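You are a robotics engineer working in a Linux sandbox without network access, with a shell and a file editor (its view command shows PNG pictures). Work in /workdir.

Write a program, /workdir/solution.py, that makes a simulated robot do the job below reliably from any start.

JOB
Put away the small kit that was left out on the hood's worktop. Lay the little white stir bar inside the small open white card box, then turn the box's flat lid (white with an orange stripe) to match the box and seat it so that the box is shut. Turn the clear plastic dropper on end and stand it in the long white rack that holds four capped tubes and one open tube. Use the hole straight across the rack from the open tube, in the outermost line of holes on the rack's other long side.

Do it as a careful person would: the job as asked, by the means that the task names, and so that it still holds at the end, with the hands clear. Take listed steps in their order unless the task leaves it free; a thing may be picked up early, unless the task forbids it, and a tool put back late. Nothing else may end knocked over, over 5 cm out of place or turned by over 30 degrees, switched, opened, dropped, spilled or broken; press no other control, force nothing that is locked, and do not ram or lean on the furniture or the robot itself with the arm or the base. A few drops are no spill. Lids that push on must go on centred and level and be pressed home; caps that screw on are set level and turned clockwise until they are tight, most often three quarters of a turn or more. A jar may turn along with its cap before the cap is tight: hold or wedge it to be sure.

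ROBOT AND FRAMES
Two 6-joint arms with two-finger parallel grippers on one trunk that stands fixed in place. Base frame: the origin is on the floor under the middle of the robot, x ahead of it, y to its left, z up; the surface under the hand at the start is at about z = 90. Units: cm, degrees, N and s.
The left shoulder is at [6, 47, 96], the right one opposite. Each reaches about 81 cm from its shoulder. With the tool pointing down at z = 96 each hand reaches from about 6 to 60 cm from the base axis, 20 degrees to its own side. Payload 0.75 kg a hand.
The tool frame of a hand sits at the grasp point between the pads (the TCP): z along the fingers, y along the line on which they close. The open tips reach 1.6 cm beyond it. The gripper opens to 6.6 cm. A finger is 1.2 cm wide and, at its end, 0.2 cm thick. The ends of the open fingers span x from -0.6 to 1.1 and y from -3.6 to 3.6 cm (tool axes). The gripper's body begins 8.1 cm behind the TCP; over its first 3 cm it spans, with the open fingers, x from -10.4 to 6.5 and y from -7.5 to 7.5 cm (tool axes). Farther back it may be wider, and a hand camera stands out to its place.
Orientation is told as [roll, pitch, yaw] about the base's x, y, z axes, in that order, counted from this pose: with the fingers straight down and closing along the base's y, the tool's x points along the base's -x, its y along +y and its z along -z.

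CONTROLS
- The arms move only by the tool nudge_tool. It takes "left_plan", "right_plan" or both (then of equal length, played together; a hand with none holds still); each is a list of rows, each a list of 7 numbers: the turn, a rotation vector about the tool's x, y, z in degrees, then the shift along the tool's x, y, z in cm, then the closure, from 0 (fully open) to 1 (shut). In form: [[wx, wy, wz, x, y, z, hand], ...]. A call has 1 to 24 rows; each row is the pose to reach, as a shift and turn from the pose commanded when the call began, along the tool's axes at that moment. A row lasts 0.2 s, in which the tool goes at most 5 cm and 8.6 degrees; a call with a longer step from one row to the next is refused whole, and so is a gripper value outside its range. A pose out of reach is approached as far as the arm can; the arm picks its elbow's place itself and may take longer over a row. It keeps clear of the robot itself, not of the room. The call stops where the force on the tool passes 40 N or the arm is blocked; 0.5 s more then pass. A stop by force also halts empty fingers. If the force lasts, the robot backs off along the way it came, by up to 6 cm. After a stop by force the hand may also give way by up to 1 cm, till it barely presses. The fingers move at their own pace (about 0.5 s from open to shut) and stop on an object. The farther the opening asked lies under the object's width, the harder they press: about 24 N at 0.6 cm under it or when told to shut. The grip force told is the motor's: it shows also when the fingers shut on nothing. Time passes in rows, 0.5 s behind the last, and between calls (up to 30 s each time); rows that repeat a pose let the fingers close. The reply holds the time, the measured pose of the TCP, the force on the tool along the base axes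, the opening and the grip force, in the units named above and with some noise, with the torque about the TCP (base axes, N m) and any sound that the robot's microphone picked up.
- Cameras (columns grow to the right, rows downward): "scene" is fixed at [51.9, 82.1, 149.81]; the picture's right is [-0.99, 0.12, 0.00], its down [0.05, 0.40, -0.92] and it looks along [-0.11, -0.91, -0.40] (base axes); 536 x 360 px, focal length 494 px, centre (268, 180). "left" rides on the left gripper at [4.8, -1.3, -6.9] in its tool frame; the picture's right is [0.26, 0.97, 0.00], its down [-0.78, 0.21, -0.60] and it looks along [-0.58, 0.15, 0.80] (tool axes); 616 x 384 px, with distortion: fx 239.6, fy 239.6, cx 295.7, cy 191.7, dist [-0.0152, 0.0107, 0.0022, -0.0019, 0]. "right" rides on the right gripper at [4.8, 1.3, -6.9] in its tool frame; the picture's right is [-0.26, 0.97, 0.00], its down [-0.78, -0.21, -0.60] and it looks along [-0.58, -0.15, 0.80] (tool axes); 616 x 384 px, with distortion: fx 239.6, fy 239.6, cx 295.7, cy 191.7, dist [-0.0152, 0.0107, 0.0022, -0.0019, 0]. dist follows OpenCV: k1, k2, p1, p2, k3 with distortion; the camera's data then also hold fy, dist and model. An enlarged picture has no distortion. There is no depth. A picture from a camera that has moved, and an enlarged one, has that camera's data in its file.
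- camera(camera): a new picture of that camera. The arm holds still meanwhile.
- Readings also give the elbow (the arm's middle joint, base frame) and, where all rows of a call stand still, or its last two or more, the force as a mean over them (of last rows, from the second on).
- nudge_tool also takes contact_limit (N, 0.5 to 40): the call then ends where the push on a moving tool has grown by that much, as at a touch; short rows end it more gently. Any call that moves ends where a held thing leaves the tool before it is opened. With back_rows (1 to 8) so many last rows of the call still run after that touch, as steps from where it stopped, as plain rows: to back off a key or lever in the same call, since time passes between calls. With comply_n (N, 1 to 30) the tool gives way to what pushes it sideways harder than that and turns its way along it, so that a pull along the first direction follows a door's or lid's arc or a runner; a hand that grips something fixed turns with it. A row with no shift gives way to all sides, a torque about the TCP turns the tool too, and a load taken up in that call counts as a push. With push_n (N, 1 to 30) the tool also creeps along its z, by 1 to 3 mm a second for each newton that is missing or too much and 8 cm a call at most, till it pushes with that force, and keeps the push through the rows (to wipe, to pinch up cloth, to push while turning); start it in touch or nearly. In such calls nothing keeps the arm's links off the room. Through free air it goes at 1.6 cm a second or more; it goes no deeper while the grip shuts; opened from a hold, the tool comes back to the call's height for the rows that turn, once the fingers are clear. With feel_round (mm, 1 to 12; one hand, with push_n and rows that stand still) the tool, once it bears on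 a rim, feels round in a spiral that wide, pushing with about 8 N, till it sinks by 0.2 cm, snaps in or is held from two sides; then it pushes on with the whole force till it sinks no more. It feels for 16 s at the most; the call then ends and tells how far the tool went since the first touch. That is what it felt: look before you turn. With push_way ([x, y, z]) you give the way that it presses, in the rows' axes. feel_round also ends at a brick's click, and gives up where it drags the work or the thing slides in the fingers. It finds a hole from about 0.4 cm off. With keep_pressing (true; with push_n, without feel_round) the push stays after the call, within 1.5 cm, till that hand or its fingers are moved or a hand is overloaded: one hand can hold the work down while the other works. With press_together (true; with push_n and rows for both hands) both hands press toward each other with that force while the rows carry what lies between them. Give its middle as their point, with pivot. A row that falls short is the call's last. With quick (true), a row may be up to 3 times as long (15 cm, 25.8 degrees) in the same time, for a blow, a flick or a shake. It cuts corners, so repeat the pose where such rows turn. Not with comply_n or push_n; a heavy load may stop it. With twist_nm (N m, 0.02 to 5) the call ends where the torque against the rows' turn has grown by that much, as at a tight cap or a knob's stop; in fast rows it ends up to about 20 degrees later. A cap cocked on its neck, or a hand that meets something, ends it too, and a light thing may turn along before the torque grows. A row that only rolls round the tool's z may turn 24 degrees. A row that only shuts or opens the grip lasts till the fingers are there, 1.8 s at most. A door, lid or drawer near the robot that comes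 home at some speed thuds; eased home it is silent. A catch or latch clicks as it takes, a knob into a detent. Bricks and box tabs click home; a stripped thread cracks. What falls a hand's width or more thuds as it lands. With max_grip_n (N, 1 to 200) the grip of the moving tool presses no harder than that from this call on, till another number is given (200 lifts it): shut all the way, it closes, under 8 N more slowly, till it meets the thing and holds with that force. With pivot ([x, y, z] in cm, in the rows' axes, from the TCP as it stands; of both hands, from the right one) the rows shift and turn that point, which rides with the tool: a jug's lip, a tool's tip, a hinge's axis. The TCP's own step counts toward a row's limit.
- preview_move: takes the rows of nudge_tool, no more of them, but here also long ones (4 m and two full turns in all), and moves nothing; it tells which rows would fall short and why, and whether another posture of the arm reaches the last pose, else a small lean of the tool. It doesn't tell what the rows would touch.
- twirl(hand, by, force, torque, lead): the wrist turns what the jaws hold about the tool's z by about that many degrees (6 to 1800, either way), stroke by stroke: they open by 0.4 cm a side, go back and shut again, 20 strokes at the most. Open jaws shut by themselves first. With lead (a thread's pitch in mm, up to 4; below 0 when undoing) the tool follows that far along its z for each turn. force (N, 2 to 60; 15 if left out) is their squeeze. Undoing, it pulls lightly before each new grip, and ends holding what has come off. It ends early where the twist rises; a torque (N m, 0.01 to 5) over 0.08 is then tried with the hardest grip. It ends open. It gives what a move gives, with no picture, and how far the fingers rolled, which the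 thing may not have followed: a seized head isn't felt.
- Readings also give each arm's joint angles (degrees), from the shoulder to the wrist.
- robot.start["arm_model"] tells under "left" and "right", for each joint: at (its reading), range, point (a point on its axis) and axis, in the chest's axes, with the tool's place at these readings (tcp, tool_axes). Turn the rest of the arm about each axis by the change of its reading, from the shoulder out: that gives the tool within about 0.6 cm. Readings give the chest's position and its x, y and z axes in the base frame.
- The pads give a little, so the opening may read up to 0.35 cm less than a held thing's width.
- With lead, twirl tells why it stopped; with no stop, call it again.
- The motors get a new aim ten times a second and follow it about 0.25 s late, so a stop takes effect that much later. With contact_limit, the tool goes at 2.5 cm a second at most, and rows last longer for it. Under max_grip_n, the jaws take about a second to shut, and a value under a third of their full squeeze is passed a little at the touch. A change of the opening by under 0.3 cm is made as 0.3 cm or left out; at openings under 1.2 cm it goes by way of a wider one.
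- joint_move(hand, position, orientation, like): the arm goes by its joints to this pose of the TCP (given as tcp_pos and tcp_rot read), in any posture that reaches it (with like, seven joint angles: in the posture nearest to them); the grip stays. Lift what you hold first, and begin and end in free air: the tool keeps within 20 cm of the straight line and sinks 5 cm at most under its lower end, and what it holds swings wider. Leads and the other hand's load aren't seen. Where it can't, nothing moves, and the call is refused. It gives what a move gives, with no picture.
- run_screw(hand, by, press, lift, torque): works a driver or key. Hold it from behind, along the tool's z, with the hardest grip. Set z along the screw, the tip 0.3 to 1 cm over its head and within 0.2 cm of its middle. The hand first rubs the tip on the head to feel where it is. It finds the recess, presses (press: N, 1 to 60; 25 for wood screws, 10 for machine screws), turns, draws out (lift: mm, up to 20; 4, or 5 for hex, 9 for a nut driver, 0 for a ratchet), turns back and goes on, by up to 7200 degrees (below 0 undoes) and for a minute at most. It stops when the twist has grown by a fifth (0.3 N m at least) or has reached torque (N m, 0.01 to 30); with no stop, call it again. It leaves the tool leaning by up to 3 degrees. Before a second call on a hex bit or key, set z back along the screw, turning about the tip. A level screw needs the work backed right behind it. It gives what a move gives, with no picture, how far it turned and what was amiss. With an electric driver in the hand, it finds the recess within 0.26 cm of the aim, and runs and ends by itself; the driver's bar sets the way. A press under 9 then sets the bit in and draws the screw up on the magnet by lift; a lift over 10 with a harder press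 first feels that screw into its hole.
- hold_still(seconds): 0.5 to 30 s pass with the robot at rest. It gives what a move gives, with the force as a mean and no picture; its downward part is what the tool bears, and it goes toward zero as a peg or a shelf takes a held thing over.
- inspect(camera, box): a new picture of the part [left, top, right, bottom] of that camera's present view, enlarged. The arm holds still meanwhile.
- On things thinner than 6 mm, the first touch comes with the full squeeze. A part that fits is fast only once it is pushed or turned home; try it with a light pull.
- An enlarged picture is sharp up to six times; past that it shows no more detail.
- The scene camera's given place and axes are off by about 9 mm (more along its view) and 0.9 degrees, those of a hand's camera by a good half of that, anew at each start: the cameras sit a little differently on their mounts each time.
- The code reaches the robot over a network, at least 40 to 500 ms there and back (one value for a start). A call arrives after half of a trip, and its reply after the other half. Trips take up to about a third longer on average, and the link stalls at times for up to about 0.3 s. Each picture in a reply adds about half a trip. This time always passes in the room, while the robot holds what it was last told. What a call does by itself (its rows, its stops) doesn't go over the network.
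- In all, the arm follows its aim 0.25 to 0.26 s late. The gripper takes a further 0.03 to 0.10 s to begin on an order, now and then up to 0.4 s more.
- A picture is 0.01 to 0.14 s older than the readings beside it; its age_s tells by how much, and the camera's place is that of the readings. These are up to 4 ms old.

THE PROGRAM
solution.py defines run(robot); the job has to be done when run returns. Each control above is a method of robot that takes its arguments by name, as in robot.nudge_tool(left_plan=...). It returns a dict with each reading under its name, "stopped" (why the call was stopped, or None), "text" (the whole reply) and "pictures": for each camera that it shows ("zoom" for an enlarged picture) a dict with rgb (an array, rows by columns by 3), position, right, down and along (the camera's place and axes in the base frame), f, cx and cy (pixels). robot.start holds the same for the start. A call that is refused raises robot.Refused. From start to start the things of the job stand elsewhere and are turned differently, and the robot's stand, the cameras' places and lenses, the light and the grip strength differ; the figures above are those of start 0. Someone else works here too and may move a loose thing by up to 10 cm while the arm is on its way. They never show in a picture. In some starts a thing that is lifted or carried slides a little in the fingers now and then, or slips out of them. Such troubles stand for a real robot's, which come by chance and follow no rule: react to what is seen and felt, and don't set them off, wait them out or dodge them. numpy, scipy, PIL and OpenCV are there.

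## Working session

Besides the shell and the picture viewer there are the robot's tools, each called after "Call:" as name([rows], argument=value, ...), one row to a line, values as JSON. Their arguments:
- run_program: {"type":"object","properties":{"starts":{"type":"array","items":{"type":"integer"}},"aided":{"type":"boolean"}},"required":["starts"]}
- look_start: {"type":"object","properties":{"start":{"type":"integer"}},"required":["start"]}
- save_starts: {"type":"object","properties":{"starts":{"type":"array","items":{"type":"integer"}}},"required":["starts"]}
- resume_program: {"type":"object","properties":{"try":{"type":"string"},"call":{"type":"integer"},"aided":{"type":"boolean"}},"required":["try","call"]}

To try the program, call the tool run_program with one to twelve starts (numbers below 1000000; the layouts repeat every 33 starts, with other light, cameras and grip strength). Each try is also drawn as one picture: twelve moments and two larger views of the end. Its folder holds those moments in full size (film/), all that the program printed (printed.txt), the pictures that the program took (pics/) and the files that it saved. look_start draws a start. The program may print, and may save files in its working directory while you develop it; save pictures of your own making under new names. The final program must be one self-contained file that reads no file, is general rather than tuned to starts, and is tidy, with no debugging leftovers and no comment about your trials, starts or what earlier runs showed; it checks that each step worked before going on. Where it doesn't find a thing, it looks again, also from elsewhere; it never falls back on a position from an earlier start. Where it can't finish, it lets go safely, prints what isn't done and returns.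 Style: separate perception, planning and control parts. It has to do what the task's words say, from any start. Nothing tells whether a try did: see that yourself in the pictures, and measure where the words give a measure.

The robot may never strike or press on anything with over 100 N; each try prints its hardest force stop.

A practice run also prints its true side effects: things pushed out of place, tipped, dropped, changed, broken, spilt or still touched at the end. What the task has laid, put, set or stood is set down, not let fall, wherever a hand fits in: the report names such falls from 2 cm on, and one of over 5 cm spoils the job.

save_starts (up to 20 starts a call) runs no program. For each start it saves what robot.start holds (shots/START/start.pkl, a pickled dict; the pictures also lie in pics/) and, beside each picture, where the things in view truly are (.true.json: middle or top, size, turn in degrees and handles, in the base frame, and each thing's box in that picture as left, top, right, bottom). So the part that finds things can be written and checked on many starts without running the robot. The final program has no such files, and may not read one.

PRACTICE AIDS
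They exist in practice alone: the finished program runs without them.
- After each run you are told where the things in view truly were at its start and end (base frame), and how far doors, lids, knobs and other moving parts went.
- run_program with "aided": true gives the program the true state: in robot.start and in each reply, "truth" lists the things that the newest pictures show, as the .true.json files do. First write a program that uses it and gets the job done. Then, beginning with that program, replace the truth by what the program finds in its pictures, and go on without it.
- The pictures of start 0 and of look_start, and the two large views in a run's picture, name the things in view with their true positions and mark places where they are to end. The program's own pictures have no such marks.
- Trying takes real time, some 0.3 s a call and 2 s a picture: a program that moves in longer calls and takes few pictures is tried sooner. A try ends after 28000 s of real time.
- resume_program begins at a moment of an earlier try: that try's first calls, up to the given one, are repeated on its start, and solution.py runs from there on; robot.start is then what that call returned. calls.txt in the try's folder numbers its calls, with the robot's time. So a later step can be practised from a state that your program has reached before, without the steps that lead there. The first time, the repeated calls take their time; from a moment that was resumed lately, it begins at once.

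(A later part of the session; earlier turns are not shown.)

```bash
cd /workdir && cat src/p5_planning.py
```

```text
# ----------------------------------------------------------------------------------------------
# Planning: free space, ways through it, and the choice of looks, grips and places
# ----------------------------------------------------------------------------------------------

SWING = np.array([0.9, 0.9, 0.6, 0.25, 0.35, 0.15])     # cm of travel to a degree of each joint
FOLDED, HALF_FOLDED = (-45, 115, 0, 110), (-22, 102, 0, 100)
APPROACH = 3.5

# Balls (x, y, z, radius) round the gripper's rail, its two cameras and the wrist.
PALM = np.array([(0, y, -10.0, 2.3) for y in (-5.6, -2.8, 0, 2.8, 5.6)]
                + [(-8.1, 0, -10.4, 3.0), (-4.5, 0, -11.5, 2.2), (5.2, 1.4, -8, 1.6),
                   (5.2, -1.4, -8, 1.6), (3.2, 0, -9.8, 2.0)]
                + [(0, 0, z, 3.5) for z in (-13.5, -17, -20)])


def finger(opening, side, z=(1.6, 1.1, 0.6, 0.1, -0.4, -1.0, -1.8, -2.7, -3.7, -5.0, -6.5)):
    """Points on the four long edges of one finger."""
    z = np.asarray(z)
    back, front, thick = (np.interp(z, [-6.5, -3.7, -1.0, 1.6], values) for values in
                          ([-2.4, -2.1, -1.1, -0.2], [2.4, 1.9, 1.35, 0.8], [3.3, 2.5, 1.35, 0.2]))
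    return np.concatenate([np.c_[x, side * (opening / 2 + y), z]
                           for x in (back, front) for y in (0 * z, thick)])


class Space:
    """Where one arm may be, given the solids, the gripper's opening and the points of a load.

    With `touching`, the fingers may come down to the worktop.
    """
    GAP = 1.3

    def __init__(self, kinematics, solids, opening=FULL_OPENING, load=np.zeros((0, 3)), touching=False):
        self.kinematics, self.solids, self.touching = kinematics, solids, touching
        self.outlines = [finger(opening, -1), finger(opening, 1), load]
        points = np.concatenate(self.outlines)
        self.balls = np.r_[PALM, np.c_[points, np.zeros(len(points))]]

    def clearance(self, q):
        """The gap between the arm and the nearest solid or the worktop, for each posture."""
        elbow, fore, tool = self.kinematics.chain(q)
        links = [(fore[:, :3, 3], elbow, 3.3), (elbow, self.kinematics.shoulder + 0 * elbow, 3.8)]
        points = np.concatenate([apply(tool, self.balls[:, :3])] + [
            np.linspace(start, end, 9, endpoint=False, axis=1) for start, end, _ in links], 1)
        radii = np.r_[self.balls[:, 3], np.repeat([radius for *_, radius in links], 9)]
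        gap = (points[..., 2] - TABLE - np.where(radii > 0, radii + 0.6, -1.0 * self.touching)).min(1)
        for solid in self.solids:
            gap = np.minimum(gap, (solid.distance(points) - radii).min(1))
        return gap

    def exposure(self, tools):
        """How bad a fall of the load would be: worse from higher up, and onto other things."""
        if not len(self.outlines[2]):
            return np.zeros(tools.shape[:-2])
        points = apply(tools, self.outlines[2][::3])
        below = points * [1, 1, 0] + (TABLE + 0.1) * UP
        over = np.min([solid.distance(below) for solid in self.solids], axis=0) < 0.5
        return 0.3 * (points[..., 2].min(-1) - TABLE) + 3 * over.mean(-1)

    def strain(self, q):
        """How near postures are to a limit or a singularity; infinite if too near."""
        bend = q[..., 2] - self.kinematics.crank
        room = np.stack([(bend - 20) / 18, (q[..., 4] - 15) / 15, (121 - q[..., 4]) / 10,
                         (155 - abs(q[..., 3])) / 45, (166 - abs(q[..., 5])) / 20,
                         (66 - q[..., 1]) / 8, (150 - q[..., 2]) / 15], -1)
        cost = (np.maximum(1 - room, 0) ** 2) @ [3.0, 1.5, 1.0, 1.0, 1.0, 1.0, 1.0]
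        return np.where((room > 0).all(-1), cost, np.inf)

    def rank(self, tools, backs, costs, near, count=1):
        """The cheapest tool poses that can be reached in a line from `backs` behind them."""
        backs = np.broadcast_to(backs, (len(tools), 3))
        q = self.kinematics.solve(shifted(tools[:, None], [[0], [0.2], [0.5], [1]] * backs[:, None]))
        costs = (costs + self.strain(q).max(1) + 0.003 * (abs(q[:, -1] - near) @ SWING)
                 + np.where(abs(np.diff(q, axis=1)).max((1, 2)) < 30, 0, np.inf))
        order = [i for i in np.argsort(costs) if np.isfinite(costs[i])]
        found = []
        for first in range(0, len(order), 100):
            batch = order[first:first + 100]
            if len(found) >= count and costs[batch[0]] > found[count - 1][0]:
                break
            gap = self.clearance(q[batch].reshape(-1, 6)).reshape(len(batch), -1).min(1)
            found += [(costs[i] + 4 * max(0.5 - g, 0) ** 2, i) for i, g in zip(batch, gap) if g > 0]
            found.sort()
        return found[:count]

    def route(self, start, goal):
        """Postures from start to goal with free straight moves between them, or None."""
        ends = np.array([start, goal])
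        tools = self.kinematics.forward(ends)
        raised = self.kinematics.solve(np.concatenate(
            [shifted(tools, d * way) for d in (2, 4, 8, 13) for way in (UP, -tools[:, :3, 2])]))
        folded = np.array([[waist, *fold, roll] for waist in np.linspace(start[0], goal[0], 3)
                           for fold in (FOLDED, HALF_FOLDED) for roll in ends[:, 5]])
        rng = np.random.default_rng(0)
        mixed = start + rng.uniform(-0.1, 1.1, (900, 6)) * (goal - start)
        mixed += rng.uniform(0.1, 1, (900, 1)) * rng.normal([0, -18, 18, 0, 0, 0],
                                                            [12, 14, 18, 20, 18, 30], (900, 6))
        for extra in (raised, np.r_[raised, folded, mixed[:60]], np.r_[raised, folded, mixed[60:300]],
                      np.r_[raised, folded, mixed[300:]]):
            extra = extra[np.isfinite(self.strain(extra))]
            way = self.connect(np.r_[ends, extra[self.clearance(extra) > self.GAP]])
            if way is not None:
                return way
        return None

    def low_route(self, start, goal, count=400):
        """A way of two straight legs on which the load is least exposed, or None."""
        ends, rng = np.array([start, goal]), np.random.default_rng(0)
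        first, last = self.kinematics.forward(ends)
        part = rng.uniform(0.0, 0.9, (count, 1))
        rotation = self.kinematics.forward(start + part * (goal - start))[:, :3, :3]
        upward = unit(np.einsum("nij,nj->ni", rotation, (1 - part) * first[2, :3] + part * last[2, :3]))
        righting = unit(np.cross(upward, UP)) * np.degrees(np.arccos(np.clip(upward[:, 2:], -1, 1)))
        vias = pose(from_rotvec(righting) @ rotation, (1 - part) * first[:3, 3] + part * last[:3, 3]
                    + rng.uniform(0, 1, (count, 1)) * rng.normal([0, 0, 1.5], [7, 7, 2], (count, 3)))
        along = np.linspace(0, 1, 9)[1:, None, None]
        tools = np.concatenate([displaced(first, along * difference(vias, first)),
                                displaced(vias, along * difference(last, vias))])
        q = np.concatenate([np.tile(start, (1, count, 1)), self.kinematics.solve(tools)])
        steps = abs(np.diff(q, axis=0))
        costs = ((steps @ SWING) * (1 + self.exposure(tools))).sum(0) + 10 * self.strain(q[1:]).max(0)
        costs = np.where((steps < 25).all((0, 2)), costs, np.inf)
        for i in np.argsort(costs)[:np.isfinite(costs).sum()]:
            if self.passable(np.linspace(q[:-1, i], q[1:, i], 3, axis=1).reshape(-1, 6), ends):
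                return q[:, i]
        return None

    def passable(self, q, ends):
        """Whether these postures keep their distance, which may be less near the ends of their way."""
        places = self.kinematics.forward(ends)[:, :3, 3]
        away = np.linalg.norm(self.kinematics.forward(q)[:, None, :3, 3] - places, axis=2)
        needed = np.minimum(self.GAP, (self.clearance(ends) - 0.3 + 0.15 * away).min(1))
        return all((self.clearance(q[::step]) > needed[::step]).all() for step in (7, 1))

    def connect(self, nodes):
        """The shortest free way through the nodes from the first to the second, or None."""
        lengths = np.linalg.norm((nodes[:, None] - nodes) * SWING, axis=2)
        lengths = lengths * (1 + lengths / 150) + 6.0

        def free(a, b):
            count = 2 + int(abs(nodes[a] - nodes[b]) @ SWING)
            return self.passable(np.linspace(nodes[a], nodes[b], count), nodes[:2])

        checked = set()
        for _ in range(500):
            distance, before = dijkstra(lengths, indices=0, return_predecessors=True)
            if not np.isfinite(distance[1]):
                break
            way = [1]
            while way[0] != 0:
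                way.insert(0, before[way[0]])
            for a, b in zip(way, way[1:]):
                if (a, b) not in checked and not free(a, b):
                    lengths[a, b] = lengths[b, a] = np.inf
                    break
                checked.add((a, b))
            else:
                return nodes[way]
        return None


def best_look(space, lens, tools, costs, points, near):
    """The posture, among these tool poses, from which the hand camera best sees the points."""
    lens = lens.without(space.outlines)
    lens.free = cv2.erode(lens.free, np.ones((15, 15)), borderValue=0)
    hidden = 1 - lens.shows(apply(inverse(tools), points)).mean(1)
    eyes, centre = apply(tools, lens.eye[None])[:, 0], points.mean(0)
    sight = np.linspace(eyes, centre + 0 * eyes, 10, axis=1)[:, :-2]
    blocked = np.min([s.distance(sight).min(1) + s.margin for s in space.solids], axis=0) < 0.5
    slant = np.degrees(np.arccos(unit(eyes - centre)[:, 2]))
    costs = costs + 10 * hidden + 5 * blocked + (slant / 35) ** 2 + (slant / 54) ** 8 + space.exposure(tools)
    found = space.rank(tools, -1.2 * UP, costs, near)
    if not found:
        raise Trouble("no place to look from can be reached")
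    return space.kinematics.solve(tools[found[0][1]])


def plan_look(space, lens, points, near, distance, avoid=()):
    """A posture for a look at the points from about that distance, unlike those to avoid."""
    centre = points.mean(0)
    outward = heading(centre - space.kinematics.shoulder)
    swing, lean, spin, ahead, aside, scale = grid(
        [-30, 0, 30], [0, 12, 24, 36, 48], np.arange(-150, 151, 30), [-0.15, -0.35],
        [-0.6, -0.1, 0.4], [0.8, 1.0, 1.3]).T
    rotation = turn(2, outward + swing) @ turn(1, -lean) @ turn(2, spin) @ DOWN
    target = lens.eye + distance * scale[:, None] * unit(np.c_[ahead, aside, np.ones_like(ahead)])
    tools = pose(rotation, centre - (rotation @ target[..., None])[..., 0])
    wrists, costs = space.kinematics.solve(tools)[:, 3:], 3 * np.log(scale) ** 2
    for other in avoid:
        costs = costs + 1.5 * np.exp(-(np.linalg.norm(wrists - other[3:], axis=1) / 40) ** 2)
    return best_look(space, lens, tools, costs, points, near)


def plan_hover(space, lens, points, goal, here):
    """A posture close to the tool pose `goal`, and turned like it, for a last look at the points."""
    ahead, aside, back, rise = grid([-9, -7, -5, -3, -1.5, 0, 1.5], [-8, -6, -4, -2, 0, 2, 4, 6, 8],
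                                    [0, 3, 6, 9], [0.5, 2, 4, 7]).T
    shifts = np.c_[ahead, aside, -back] @ goal[:3, :3].T + rise[:, None] * UP
    tools = shifted(goal, shifts)
    costs = 0.3 * np.linalg.norm(shifts, axis=1)
    if len(space.outlines[2]):
        costs += 0.15 * np.linalg.norm((tools - here)[:, :3, 3], axis=1)
    return best_look(space, lens, tools, costs, points, space.kinematics.solve(goal))


def plan_profile(space, mouth, side, near):
    """A low posture to one side of a hole, from which the hand camera sees what stands in it."""
    swing, dip, back, rise = grid([6, 12, 18, 24, 30], [25, 35, 45], [7, 9, 12], [2, 4, 6]).T
    outward = heading(mouth - space.kinematics.shoulder)
    rotation = turn(2, outward / 2 + side * swing) @ turn(1, dip - 90) @ DOWN
    tools = pose(rotation, mouth + rise[:, None] * UP - back[:, None] * rotation[:, :, 2])
    found = space.rank(tools, -1.2 * UP, 0.1 * (back + rise - swing) + 0.03 * dip, near)
    if not found:
        raise Trouble("no place to look at the rack from can be reached")
    return space.kinematics.solve(tools[found[0][1]])


def downward(tools):
    """The steepest way down that stays in the plane between the fingers."""
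    across = tools[..., :3, 1]
    return unit(across * across[..., 2:] - UP)


class Grasp:
    """The ways to pinch a thing across the x of one of its seats, with the fingertips down at it.

    The tool leans along the seat (with its camera uppermost where positive) and rolls round it.
    """

    def __init__(self, widths, opening, force, seats, seat_costs, height, lean, roll, lift=2.5):
        self.widths, self.opening, self.force, self.lift = widths, opening, force, lift
        self.on_worktop = not seats[:, 2, 3].any()
        spin, lean, roll = grid([0, 180], np.arange(-lean, lean + 1, 6), np.arange(-roll, roll + 1, 6)).T
        grips = pose(turn(2, spin) @ turn(0, roll) @ turn(1, lean) @ DOWN, height * UP) @ pose(None, -TIPS)
        lowest = apply(grips, np.r_[finger(opening, -1), finger(opening, 1)])[..., 2].min(1)
        way = downward(grips)
        self.grips = (seats[:, None] @ shifted(grips, way * lowest[:, None] / -way[:, 2:])).reshape(-1, 4, 4)
        self.costs = np.add.outer(seat_costs, (lean / 45) ** 2 + (roll / 12) ** 2).ravel()


def along(*places):
    return pose(None, np.outer(places, X))


WALLS = np.array([pose(turn(2, heading(half)), middle - BOX.WALL / 2 * out + 1.6 * UP)
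                  for middle, half, out in sides(*BOX.size[:2])])
GRASPS = {
    BAR: Grasp((0.6, 1.15), 2.1, 14.0, along(0), [0], 0.5, 42, 30),
    LID: Grasp((3.8, 4.3), 5.4, 14.0, along(0, -0.8, 0.8, -1.6, 1.6), [0, 0.3, 0.3, 1.1, 1.1], 0.15, 48, 0,
               lift=3.6),
    DROPPER: Grasp((0.25, 0.85), 1.7, 12.0, along(1.3, 0.2, -1.0, -2.2, 2.8, 4.2),
                   [0, 0.1, 0.3, 0.5, 0.5, 1], 0.5, 42, 30),
    BOX: Grasp((0.12, 0.55), 1.3, 6.0, WALLS, [0, 0, 0, 0], 0.0, 42, 6, lift=1.4),
}
PRESSES = Grasp((0, 0), 0.0, 0.0, pose(turn(2, np.arange(0, 180, 30))), np.zeros(6), 0.0, 48, 12)


class Place:
    """Where a thing is to be put: in or on its `host`, which it nears from `rise` cm above."""
    host, rise, steps, bears, release = None, 1.7, (0.6,), True, 1.0

    def tools(self, world, grips):
        """For each grip, tool poses that hold the thing in place, and their costs."""
        raise NotImplementedError

    def landmarks(self, world):
        return apply(world.pose(BOX), grid([-4, 0, 4], [-2.5, 0, 2.5], [1.5, 2.7]))

    def resting(self, world, T):
        """Where a thing that is let go in pose T comes to lie."""
        return levelled(T)

    def retreat(self, tool):
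        return -APPROACH * downward(tool)


class InBox(Place):
    """The bar, as low in the box as the fingers fit."""
    host, rise, steps, bears, release = BOX, 2.8, (1.5, 0.0), False, 0.4

    def resting(self, world, T):
        return None

    def tools(self, world, grips):
        yaw, pitch, roll = grid([-20, 0, 20, 160, 180, 200], [-12, 0, 12], np.arange(-48, 49, 8)).T
        goals = pose(turn(2, yaw) @ turn(1, pitch) @ turn(0, roll)) @ inverse(BAR.axis)
        tools = goals @ grips[:, None]
        steps = np.arange(1.6, -2.0, -0.2)
        points = apply(tools, np.concatenate([finger(BAR.size[1] + 0.4, side, steps) for side in (-1, 1)]))
        outside = (abs(points[..., :2]) > np.array(BOX.size[:2]) / 2 - BOX.WALL - 0.15).any(-1)
        needed = (np.where(outside, BOX.size[2] + 0.1, BOX.WALL + 0.1) - points[..., 2]).max(-1)
        resting = BOX.WALL + BAR.size[2] / 2
        height = np.maximum(needed, resting + 0.15 + 1.5 * abs(np.sin(np.radians(pitch))))
        costs = 2 * (height - resting) ** 2 + (wrap(yaw, 180) / 30) ** 2 + (pitch / 20) ** 2
        return (world.pose(BOX) @ shifted(tools, height[..., None] * UP),
                np.where(height - resting < 1.8, costs, np.inf))


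class OnBox(Place):
    """The lid on the box: level, or at need leaning on one side of the rim."""
    host, rise, steps, release = BOX, 1.5, (0.5,), 1.2

    def resting(self, world, T):
        return levelled(T, BOX.size[2])

    def tools(self, world, grips):
        yaw, pitch, roll = grid([0, 180], [-6, 0, 6], np.arange(-18, 19, 3)).T
        pivot = np.c_[np.sign(pitch) * BOX.size[0] / 2, -np.sign(roll) * BOX.size[1] / 2, 0 * yaw]
        goals = (pose(turn(2, yaw), BOX.size[2] * UP) @ pose(turn(1, pitch) @ turn(0, roll), pivot)
                 @ pose(None, -pivot))
        tools = world.pose(BOX) @ goals @ grips[:, None]
        return tools, np.broadcast_to(0.6 * (abs(roll) + abs(pitch)), tools.shape[:2])


class InRack(Place):
    """The dropper, tip down, in the outermost hole across from the open tube.

    It is inclined a little and laid against one corner of the hole, so that it does not tip over.
    """
    host, rise, steps, release = RACK, 6.7, (6.0, 4.2, 2.7, 0.7), 2.8
    CORNER, INCLINE = unit([-1.0, -1.0, 0.0]), 3.0

    def landmarks(self, world):
        return world.hole(RACK.size[2]) + grid([-4, 0, 4], [-1, 3], [0]) @ world.pose(RACK)[:3, :3].T

    def resting(self, world, T):
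        return None

    def retreat(self, tool):
        return -5.0 * tool[:3, 2]

    def corner(self, world):
        return world.pose(RACK)[:3, :3] @ self.CORNER

    def tools(self, world, grips):
        upright = (pose(from_rotvec(self.INCLINE * np.cross(UP, self.corner(world))), world.hole())
                   @ pose(turn(2, np.arange(0, 360, 6)) @ turn(1, 90), DROPPER.TIP * UP))
        tools = upright @ inverse(DROPPER.axis) @ grips[:, None]
        dip, camera_below = np.degrees(np.arcsin(-tools[..., 2, 2])), tools[..., 2, 0] < 0
        over = apply(tools, finger(0.0, 1))[..., 2].min(-1) - TABLE - RACK.size[2]
        costs = ((dip - 40) / 15) ** 2 + 2 * np.maximum(1.6 - over, 0) ** 2
        return tools, np.where(camera_below & (dip > 5), costs, np.inf)


class OnTable(Place):
    """Any of these poses on the worktop; a round thing may be rolled about its axis."""

    def __init__(self, shape, spots, costs):
        rolls = np.arange(-24, 25, 12) if isinstance(shape, Rod) else np.zeros(1)
        axis = getattr(shape, "axis", np.eye(4))
        self.spots = (spots[:, None] @ axis @ pose(turn(0, rolls)) @ inverse(axis)).reshape(-1, 4, 4)
        self.costs = np.repeat(costs, len(rolls))

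    def tools(self, world, grips):
        tools = self.spots @ grips[:, None]
        return tools, self.costs + (np.degrees(np.arcsin(tools[..., 2, 1])) / 12) ** 2


class Planner:
    """Chooses grips and places in the world as it is known."""

    def __init__(self, kinematics, world):
        self.kinematics, self.world = kinematics, world

    def space(self, opening, *but):
        return Space(self.kinematics, self.world.solids(*but), opening, touching=True)

    def placing(self, shape, place, grip, near, stay=None):
        """The cheapest tool pose that puts the thing in its place: (cost, pose), or (inf, None)."""
        (tools,), (costs,) = place.tools(self.world, grip[None])
        if stay is not None:
            costs = costs + 0.1 * np.linalg.norm(difference(tools, stay)[:, 3:], axis=1)
        space = self.space(GRASPS[shape].widths[1] + 0.65, shape, None if place.host is RACK else place.host)
        found = space.rank(tools, place.rise * UP, costs, near)
        return (found[0][0], tools[found[0][1]]) if found else (np.inf, None)

    def transfers(self, shape, sources, source_costs, place, near, count=1):
        """The cheapest ways from one of these poses to the place: (cost, source, grip) each."""
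        grasp = GRASPS[shape]
        space = self.space(grasp.opening, shape, BOX if self.world.aboard(shape) else None)
        at_least = np.concatenate([
            (costs + space.strain(self.kinematics.solve(tools))).min(1)
            for tools, costs in (place.tools(self.world, part) for part in np.array_split(grasp.grips, 20))])
        useful = np.argsort(grasp.costs + at_least)[:40 + 2000 // len(sources)]
        picks, at_least = (sources[:, None] @ grasp.grips[useful]).reshape(-1, 4, 4), at_least[useful]
        found = space.rank(picks, -APPROACH * downward(picks),
                           (source_costs[:, None] + grasp.costs[useful] + at_least).ravel(), near,
                           150 + 6 * count)
        ways, extra = {}, {}
        for cost, i in found:
            source, k = divmod(i, len(useful))
            if len(ways) >= count and cost > sorted(ways.values())[count - 1][0]:
                break
            if k not in extra:
                extra[k] = self.placing(shape, place, grasp.grips[useful[k]], near)[0] - at_least[k]
            if cost + extra[k] < ways.get(source, (np.inf,))[0]:
                ways[source] = (cost + extra[k], source, useful[k])
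        return sorted(ways.values())[:count]

    def transfer(self, shape, place, near):
        """The cost of taking a thing from where it is to the place, and the grip: or (inf, None)."""
        ways = self.transfers(shape, self.world.pose(shape)[None], np.zeros(1), place, near)
        return (ways[0][0], GRASPS[shape].grips[ways[0][2]]) if ways else (np.inf, None)

    def regrip(self, leaning, near):
        """The leaning dropper's pose, spun about its axis, and a grip that stands it upright; or None."""
        spun = leaning @ DROPPER.axis @ pose(turn(0, np.arange(0, 360, 15))) @ inverse(DROPPER.axis)
        ways = self.transfers(DROPPER, spun, np.zeros(len(spun)), InRack(), near)
        return (spun[ways[0][1]], GRASPS[DROPPER].grips[ways[0][2]] @ pose(None, 0.4 * UP)) if ways else None

    def gap(self, shape, poses):
        """How far the thing would be from all else in each of these poses."""
        points = apply(poses, shape.cloud())
        return np.min([solid.distance(points).min(-1) for solid in self.world.solids(shape)], axis=0)

    def free_spots(self, shape):
        """Level poses on the worktop where the thing lies well clear of all else, and their costs."""
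        (x0, y0), (x1, y1) = self.world.hood.area()
        spots = flat(*grid(np.arange(x0 + 3, x1, 3), np.arange(y0 + 3, y1 - 6, 3), np.arange(0, 360, 15)).T)
        gap = self.gap(shape, spots)
        return spots[gap > 1.5], 0.4 * np.maximum(4.5 - gap[gap > 1.5], 0)

    def stopover(self, shape, place, near):
        """Spots on the worktop from which a second grip takes the thing to its place, or None."""
        spots, costs = self.free_spots(shape)
        ways = self.transfers(shape, spots, costs, place, near, 120)
        if not ways:
            return None
        costs, sources, _ = zip(*ways)
        return OnTable(shape, spots[list(sources)], np.array(costs))

    def lid_drag(self, near):
        """Tool poses between which shut fingertips draw the lid to where it can be taken, or None."""
        lying, space = self.world.pose(LID), self.space(0.0, LID)
        distance, bearing = grid([2.5, 4.0, 6.0, 9.0], np.arange(0, 360, 30)).T
        shifts = distance[:, None] * turn(2, bearing)[:, :, 0]
        ways = shifted(levelled(lying), np.linspace(0, shifts, 7))
        gaps = self.gap(LID, ways)
        usable = np.flatnonzero((gaps[-1] > 1.0) & (gaps > np.minimum(gaps[0] - 0.1, 0.5)).all(0))
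        costs = 0.2 * distance + 0.4 * np.maximum(4.5 - gaps[-1], 0) - 8 * unit(shifts) @ lying[:3, 2]
        low_part = np.r_[np.clip(-6 * lying[2, :2], -1, 1) * [1.2, 0.5], LID.size[2]]
        starts = shifted(PRESSES.grips, apply(lying, low_part))
        sinking = (apply(lying, low_part)[2] - TABLE - LID.size[2]) * UP
        options = self.transfers(LID, ways[-1, usable], costs[usable], OnBox(), near, 8) if len(usable) else []
        for _, source, _ in options:
            ends = shifted(starts, shifts[usable[source]] - sinking)
            q = self.kinematics.solve(ends)
            found = space.rank(starts, APPROACH * UP,
                               np.where(space.clearance(q) > 0, PRESSES.costs + space.strain(q), np.inf), near)
            if found:
                return starts[found[0][1]], ends[found[0][1]]
        return None

    def box_shift(self, home, steps, near):
        """A small shift of the box that eases these (shape, place) steps enough, or None."""
        def cost(T, shape, place):
            trial = copy.copy(self.world)
            trial.stays = {**self.world.stays, BOX: Stay(BOX, T)}
            if shape is LID:
                trial.stays.pop(BAR, None)
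            return min(Planner(self.kinematics, trial).transfer(shape, place, near)[0], 40.0)

        now = self.world.pose(BOX)
        present = [cost(now, *step) for step in steps]
        if present[-1] < 3.5 and present[0] < 7:
            return None
        distance, bearing, yaw = grid([1.8, 3.6], np.arange(0, 360, 30), [-20, 0, 20]).T
        spots = pose(turn(2, yaw) @ home[:3, :3], home[:3, 3] + distance[:, None] * turn(2, bearing)[:, :, 0])
        costs = 0.3 * distance + 0.02 * abs(yaw) + np.where(self.gap(BOX, spots) > 0.4, 0, np.inf)
        for step, count in zip(steps[::-1], (len(spots), 10)):
            kept = [i for i in np.argsort(costs)[:count] if np.isfinite(costs[i])]
            spots, costs = spots[kept], costs[kept] + [cost(T, *step) for T in spots[kept]]
        place = OnTable(BOX, spots, costs) if len(spots) else None
        return place if place and self.transfer(BOX, place, near)[0] + 1.0 < sum(present) else None
```

```bash
cd /workdir && cat src/p6_control.py && cat dev/tail.py dev/build.py dev/rep.py
```

```text
# ----------------------------------------------------------------------------------------------
# Control: making a soft arm with friction go where it is meant to
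# ----------------------------------------------------------------------------------------------

def read_pose(reading, side):
    rotation = Rotation.from_euler("xyz", reading[side + "_tcp_rot"], degrees=True).as_matrix()
    return pose(rotation @ DOWN, reading[side + "_tcp_pos"])


def fell_short(reading):
    """Whether a row was out of reach by more than a trifle."""
    gaps = re.findall(r"short by ([\d.]+) cm and ([\d.]+) degrees", reading["text"])
    return "out of reach" in reading["text"] and (
        not gaps or any(float(cm) > 0.5 or float(degrees) > 5 for cm, degrees in gaps))


class Friction:
    """Learns how far each joint's command must lead it: a middle, plus or minus a dead band."""

    def __init__(self, kinematics):
        self.kinematics = kinematics
        self.state = np.array([0, -0.9, 0.2, 0, -0.2, 0] + [0.15, 1.1, 0.45, 0.3, 0.35, 0.25])
        self.doubt = np.diag(np.array([0.2, 0.5, 0.4, 0.3, 0.3, 0.3]
                                      + [0.1, 0.4, 0.2, 0.15, 0.15, 0.15]) ** 2)

    def lead(self, ways):
        return self.state[:6] + ways * self.state[6:]

    def learn(self, command, before, after, ways):
        moved = after - before
        self.doubt[:6, :6] += np.diag((0.04 + 0.004 * np.minimum(abs(moved), 40)) ** 2)
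        surprise = command - after - self.lead(ways)
        told = (ways != 0) & ((moved * ways > 0.3) | (surprise * ways > 0))
        here = self.kinematics.forward(after)
        slope = difference(self.kinematics.forward(after + 0.01 * np.eye(6)), here).T / 0.01
        jitter = np.linalg.pinv(slope) * [0.07, 0.07, 0.07, 0.1, 0.1, 0.1]
        noise = (jitter @ jitter.T + 0.01 * np.eye(6))[np.ix_(told, told)]
        model = np.c_[np.eye(6), np.diag(ways)][told]
        gain = self.doubt @ model.T @ np.linalg.inv(model @ self.doubt @ model.T + noise)
        self.state = self.state + gain @ np.clip(surprise[told], -1.5, 1.5)
        self.doubt = self.doubt - gain @ model @ self.doubt


class Arm:
    """One arm, moved in true joint angles and true poses as far as the estimate knows them."""

    def __init__(self, robot, estimate):
        self.robot, self.estimate, self.kinematics = robot, estimate, estimate.kinematics
        self.side = self.kinematics.side
        self.friction = Friction(self.kinematics)
        self.reading = robot.start
        self.closure, self.snapped = 0.0, False
        self.command = read_pose(self.reading, self.side)

    @property
    def read(self):
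        told = self.kinematics.joints(self.reading)
        solved = self.kinematics.solve(read_pose(self.reading, self.side), flip=told[4] < 0)
        return solved if (abs(solved - told) < 1.5).all() else told

    @property
    def joints(self):
        return self.estimate.true_joints(self.read)

    @property
    def tool(self):
        return self.kinematics.forward(self.joints)

    @property
    def opening(self):
        return self.reading[self.side + "_width"]

    def call(self, control, **arguments):
        """Use one of the robot's controls; Trouble if it is refused or stops short."""
        try:
            self.reading = getattr(self.robot, control)(**arguments)
        except self.robot.Refused as refusal:
            raise Trouble(f"a move was refused ({refusal})") from refusal
        self.snapped |= "snap" in str(self.reading.get("heard"))
        if self.reading["stopped"] or fell_short(self.reading):
            self.command = self.kinematics.forward(self.read + self.friction.lead(0))
            raise Trouble(f"a move was cut short ({self.reading['stopped'] or 'out of reach'})")

    def synchronise(self):
        """Command the pose that holds the arm where it is, so that the command is known."""
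        self.command = self.kinematics.forward(self.read + self.friction.lead(0))
        angles = Rotation.from_matrix(self.command[:3, :3] @ DOWN).as_euler("xyz", degrees=True)
        self.call("joint_move", hand=self.side, position=self.command[:3, 3].tolist(),
                  orientation=angles.tolist(), like=list(self.reading[self.side + "_joint angles"]))

    def send(self, poses, **options):
        """Play commanded tool poses as rows."""
        for first in range(0, len(poses), 24):
            part = poses[first:first + 24]
            steps = difference(inverse(self.command) @ part, np.eye(4))
            rows = np.c_[steps[:, 3:], steps[:, :3], np.full(len(part), self.closure)].tolist()
            self.call("nudge_tool", **{self.side + "_plan": rows}, **options)
            self.command = part[-1]

    def follow(self, way, pace=2.5, learn=True, corners=True):
        """Go through these postures, about `pace` cm to a row, leading each joint's friction."""
        before = last = self.read
        ways, postures = np.zeros(6), []
        for goal in self.estimate.read_joints(np.asarray(way)):
            step = difference(*self.kinematics.forward([goal, last]))
            length = max(np.linalg.norm(step[:3]), 0.4 * np.linalg.norm(step[3:]),
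                         0.5 * abs(goal - last) @ SWING)
            ways = np.where(abs(goal - last) > 0.08, np.sign(goal - last), 0.0)
            postures += postures[-1:] if corners else []
            postures += list(np.linspace(last, goal, 2 + int(length / pace))[1:]
                             + self.friction.lead(ways))
            last = goal
        poses = [self.command]
        for goal in self.kinematics.forward(postures + postures[-1:]):
            step = difference(goal, poses[-1])
            count = 1 + int(max(np.linalg.norm(step[:3]) / 4.5, np.linalg.norm(step[3:]) / 8))
            poses += list(displaced(poses[-1], np.arange(1, count + 1)[:, None] / count * step))
        self.send(np.array(poses[1:]))
        if learn:
            self.friction.learn(postures[-1], before, self.read, ways)

    def line(self, goal, pace=0.8, learn=True):
        """Go straight to a tool pose."""
        step = difference(goal, self.tool)
        count = 1 + int(max(np.linalg.norm(step[:3]) / 2.5, np.linalg.norm(step[3:]) / 6))
        way = self.kinematics.solve(
            displaced(self.tool, np.arange(1, count + 1)[:, None] / count * step))
        if not np.isfinite(way).all() or abs(way[0] - self.joints).max() > 45:
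            raise Trouble("a straight move is out of reach")
        self.follow(way, pace, learn, corners=False)

    def wipe(self, start, end, depth):
        """Slide from one tool pose to another, pressing down as if to go `depth` deeper."""
        step = difference(end, start)
        way = displaced(start, np.linspace(0, step, 2 + int(np.linalg.norm(step[:3]) / 2)))
        self.follow(self.kinematics.solve(shifted(way, -depth * UP)), 0.5, learn=False, corners=False)

    def miss(self, goal, point=TIPS):
        """How far a point of the tool is from its place in the goal pose, and the turn left."""
        return np.r_[apply(goal, point) - apply(self.tool, point), difference(goal, self.tool)[3:]]

    def settle(self, goal, within=0.08, point=TIPS, tries=5):
        """Go to a pose and correct until the point is there, above all sideways."""
        for _ in range(tries):
            self.line(goal)
            miss = self.miss(goal, point)
            if np.linalg.norm(miss[:3] * [1, 1, 0.3]) < within and np.linalg.norm(miss[3:]) < 1.0:
                return

    def touch(self, goal, way, point=TIPS, lowest=-1.0):
        """Creep along `way` until something bears or the `lowest` height over the goal; the height."""
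        height = np.inf
        for depth in np.arange(-0.25, 1.0, 0.25):
            self.line(shifted(goal, depth * way), pace=0.4, learn=False)
            before, height = height, -self.miss(goal, point)[2]
            if height < lowest or (depth > 0 and before - height < 0.08):
                break
        return height

    def rise(self, height):
        """Go straight up, or as near to that as the arm reaches, and take up a known command there."""
        for way in (UP, unit(UP - self.tool[:3, 2]), -self.tool[:3, 2]):
            if np.isfinite(self.kinematics.solve(shifted(self.tool, 1.3 * height * way))).all():
                self.line(shifted(self.tool, height * way), learn=False)
                break
        self.synchronise()

    def relax(self):
        """Stop pressing, without moving."""
        self.line(self.tool, learn=False)

    def grip(self, opening, force=None):
        """Move the fingers and wait for them."""
        closure = float(np.clip(1 - opening / FULL_OPENING, 0, 1))
        if closure or self.closure:
            self.closure = closure
            self.send(np.repeat(self.command[None], 5, axis=0), **({"max_grip_n": force} if force else {}))


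class Cameras:
    """The pictures of one arm's hand camera and of the scene camera."""

    def __init__(self, robot, estimate):
        self.robot, self.estimate, self.side = robot, estimate, estimate.kinematics.side

    def hand(self):
        picture = Picture(self.robot.camera(camera=self.side)["pictures"][self.side])
        picture.view = View(self.estimate.kinematics.solve(picture.told @ inverse(self.estimate.told_mount)))
        return self.estimate.aim(picture)

    def scene(self):
        picture = Picture(self.robot.camera(camera="scene")["pictures"]["scene"])
        picture.view = self.estimate.scene
        return self.estimate.aim(picture)

    def closer(self, picture, points, pad=14):
        """An enlarged picture of the part that shows these points; None if that gains little.

        It gets its own exposure, so it also helps against glare.
        """
        pixels, size = picture.project(points), np.array([picture.width, picture.height])
        low, high = np.clip([pixels.min(0) - pad, pixels.max(0) + pad], 0, size)
        half = size / 2 * max(1 / 6, *((high - low) / size))
        if half[0] > size[0] * (0.45 if picture.glared(points) else 0.33) or (high <= low).any():
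            return None
        middle = np.clip((low + high) / 2, half, size - half)
        reply = self.robot.inspect(camera="scene" if picture.view.joints is None else self.side,
                                   box=[int(v) for v in np.r_[middle - half, middle + half]])
        enlarged = Picture(reply["pictures"]["zoom"])
        enlarged.view = picture.view
        return self.estimate.aim(enlarged)
import pickle, time, traceback
np.set_printoptions(suppress=True, linewidth=170, precision=2)
_run = run
class _Log:
    def __init__(s, robot): s.r = robot; s.log = [('start', {}, robot.start)]; s.Refused = robot.Refused; s.start = robot.start; s.notes = []; s.truth = {}
    def __getattr__(s, n):
        def f(**k):
            r = getattr(s.r, n)(**k); s.log.append((n, k, r))
            for t in r.get('truth', []) or []: s.truth[t['name']] = t
            return r
        return f
_L = None
_lines = []
def print(*a):
    _lines.append(f'[{len(_L.log)-1}] ' + ' '.join(str(np.round(x, 2)) if isinstance(x, (float, np.ndarray)) else str(x) for x in a))
def _wrap(cls, name, after=None):
    f = getattr(cls, name)
    def g(self, *a, **k):
        if after is None: print('>', name, *[getattr(x, 'name', type(x).__name__) for x in a])
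        r = f(self, *a, **k)
        if after: after(self, a, r)
        return r
    setattr(cls, name, g)
def _note(job, a, r):
    w = job.world
    _L.notes.append(dict(call=len(_L.log)-1, errors=job.arm.estimate.errors.copy(), stays={s.name: t.pose.copy() for s, t in w.stays.items()}, hood=w.hood.pose,
                         load=job.load and (job.load.shape.name, job.load.pose), tool=job.arm.tool, side=job.arm.side))
def _obs(job, a, r): _note(job, a, r); print('  observe', a[0].name, r, 'missing', [s.name for s in job.world.missing])
for _n in ('pick', 'set_down', 'let_go', 'press_home', 'study', 'fold'): _wrap(Job, _n)
_wrap(Job, 'observe', _obs); _wrap(Job, 'watch_load', _note)
_wrap(World, 'put', lambda w, a, r: print('  world.put', a[0].name, a[1][:3, 3], heading(a[1][:, 0])))
_wrap(World, 'lose', lambda w, a, r: print('  world.lose', a[0].name))
def run(robot):
    global _L
    import builtins
    _L = _Log(robot); t0 = time.process_time()
    try: _run(_L)
    except Exception: print(traceback.format_exc()); builtins.print(traceback.format_exc()[-400:])
    finally:
        pickle.dump(_L.log, open('log.pkl', 'wb')); pickle.dump(_L.notes, open('notes.pkl', 'wb')); open('trace.txt', 'w').write('\n'.join(_lines) + '\n')
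        builtins.print('\n'.join(l[:150] for l in _lines if l.split('] ', 1)[1][:1].isupper())[-500:], f'cpu {time.process_time()-t0:.0f}s calls {len(_L.log)}')
import glob,sys
parts=[open(f).read().strip('\n') for f in sorted(glob.glob('/workdir/src/p*.py'))]
s='\n\n\n'.join(parts)+'\n'
if 'final' not in sys.argv: s+='\n\n'+open('/workdir/dev/tail.py').read()+'def FORCE_DRAG(): return False\n'
for a in sys.argv[1:]:
    if a.endswith('.py'): s+=open('/workdir/dev/'+a).read()
    if '=' in a: s+=a+'\n'
open('/workdir/solution.py','w').write(s); compile(s,'solution.py','exec'); print(len(s.splitlines()),'lines')
# compact report of runs: python rep.py 015 [-v]
import sys,glob,pickle,re,numpy as np
for d in sorted(glob.glob(f'/workdir/runs/{sys.argv[1]}_start*'),key=lambda d:int(d.split('start')[1])):
    if len(sys.argv)>2 and d.split('start')[1] not in sys.argv[2:]: continue
    try: L=pickle.load(open(d+'/log.pkl','rb'))
    except Exception as e: print(d,'no log'); continue
    T={}
    for n,k,r in L:
        for t in r.get('truth',[]) or []: T[t['name']]=t
    tr=open(d+'/trace.txt').read().split('\n')
    out=d.split('/')[-1]
    if T:
        c=lambda n:np.array(T[n].get('centre',T[n].get('top')))
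        b=T['indicator paper box']; out+=f" bar {(c('stir bar')-c('indicator paper box')).round(1)} lid {(c('box lid')-c('indicator paper box')).round(1)} {(T['box lid']['yaw']-b['yaw']+90)%180-90:.0f}"
        out+=f" drp {(c('dropper')-c('sample rack front hole')).round(1)} tilt {T['dropper']['tilt']}"
    print(out,'rim',[l.split()[-1] for l in tr if '] rim' in l],'picks',len([l for l in tr if '> pick' in l]),'lose',[l.split('lose ')[1] for l in tr if 'world.lose' in l])
    for l in tr:
        if re.match(r'\[\d+\] [A-Z]',l) or 'Trouble' in l or 'Error' in l: print('    ',l[:170])
```

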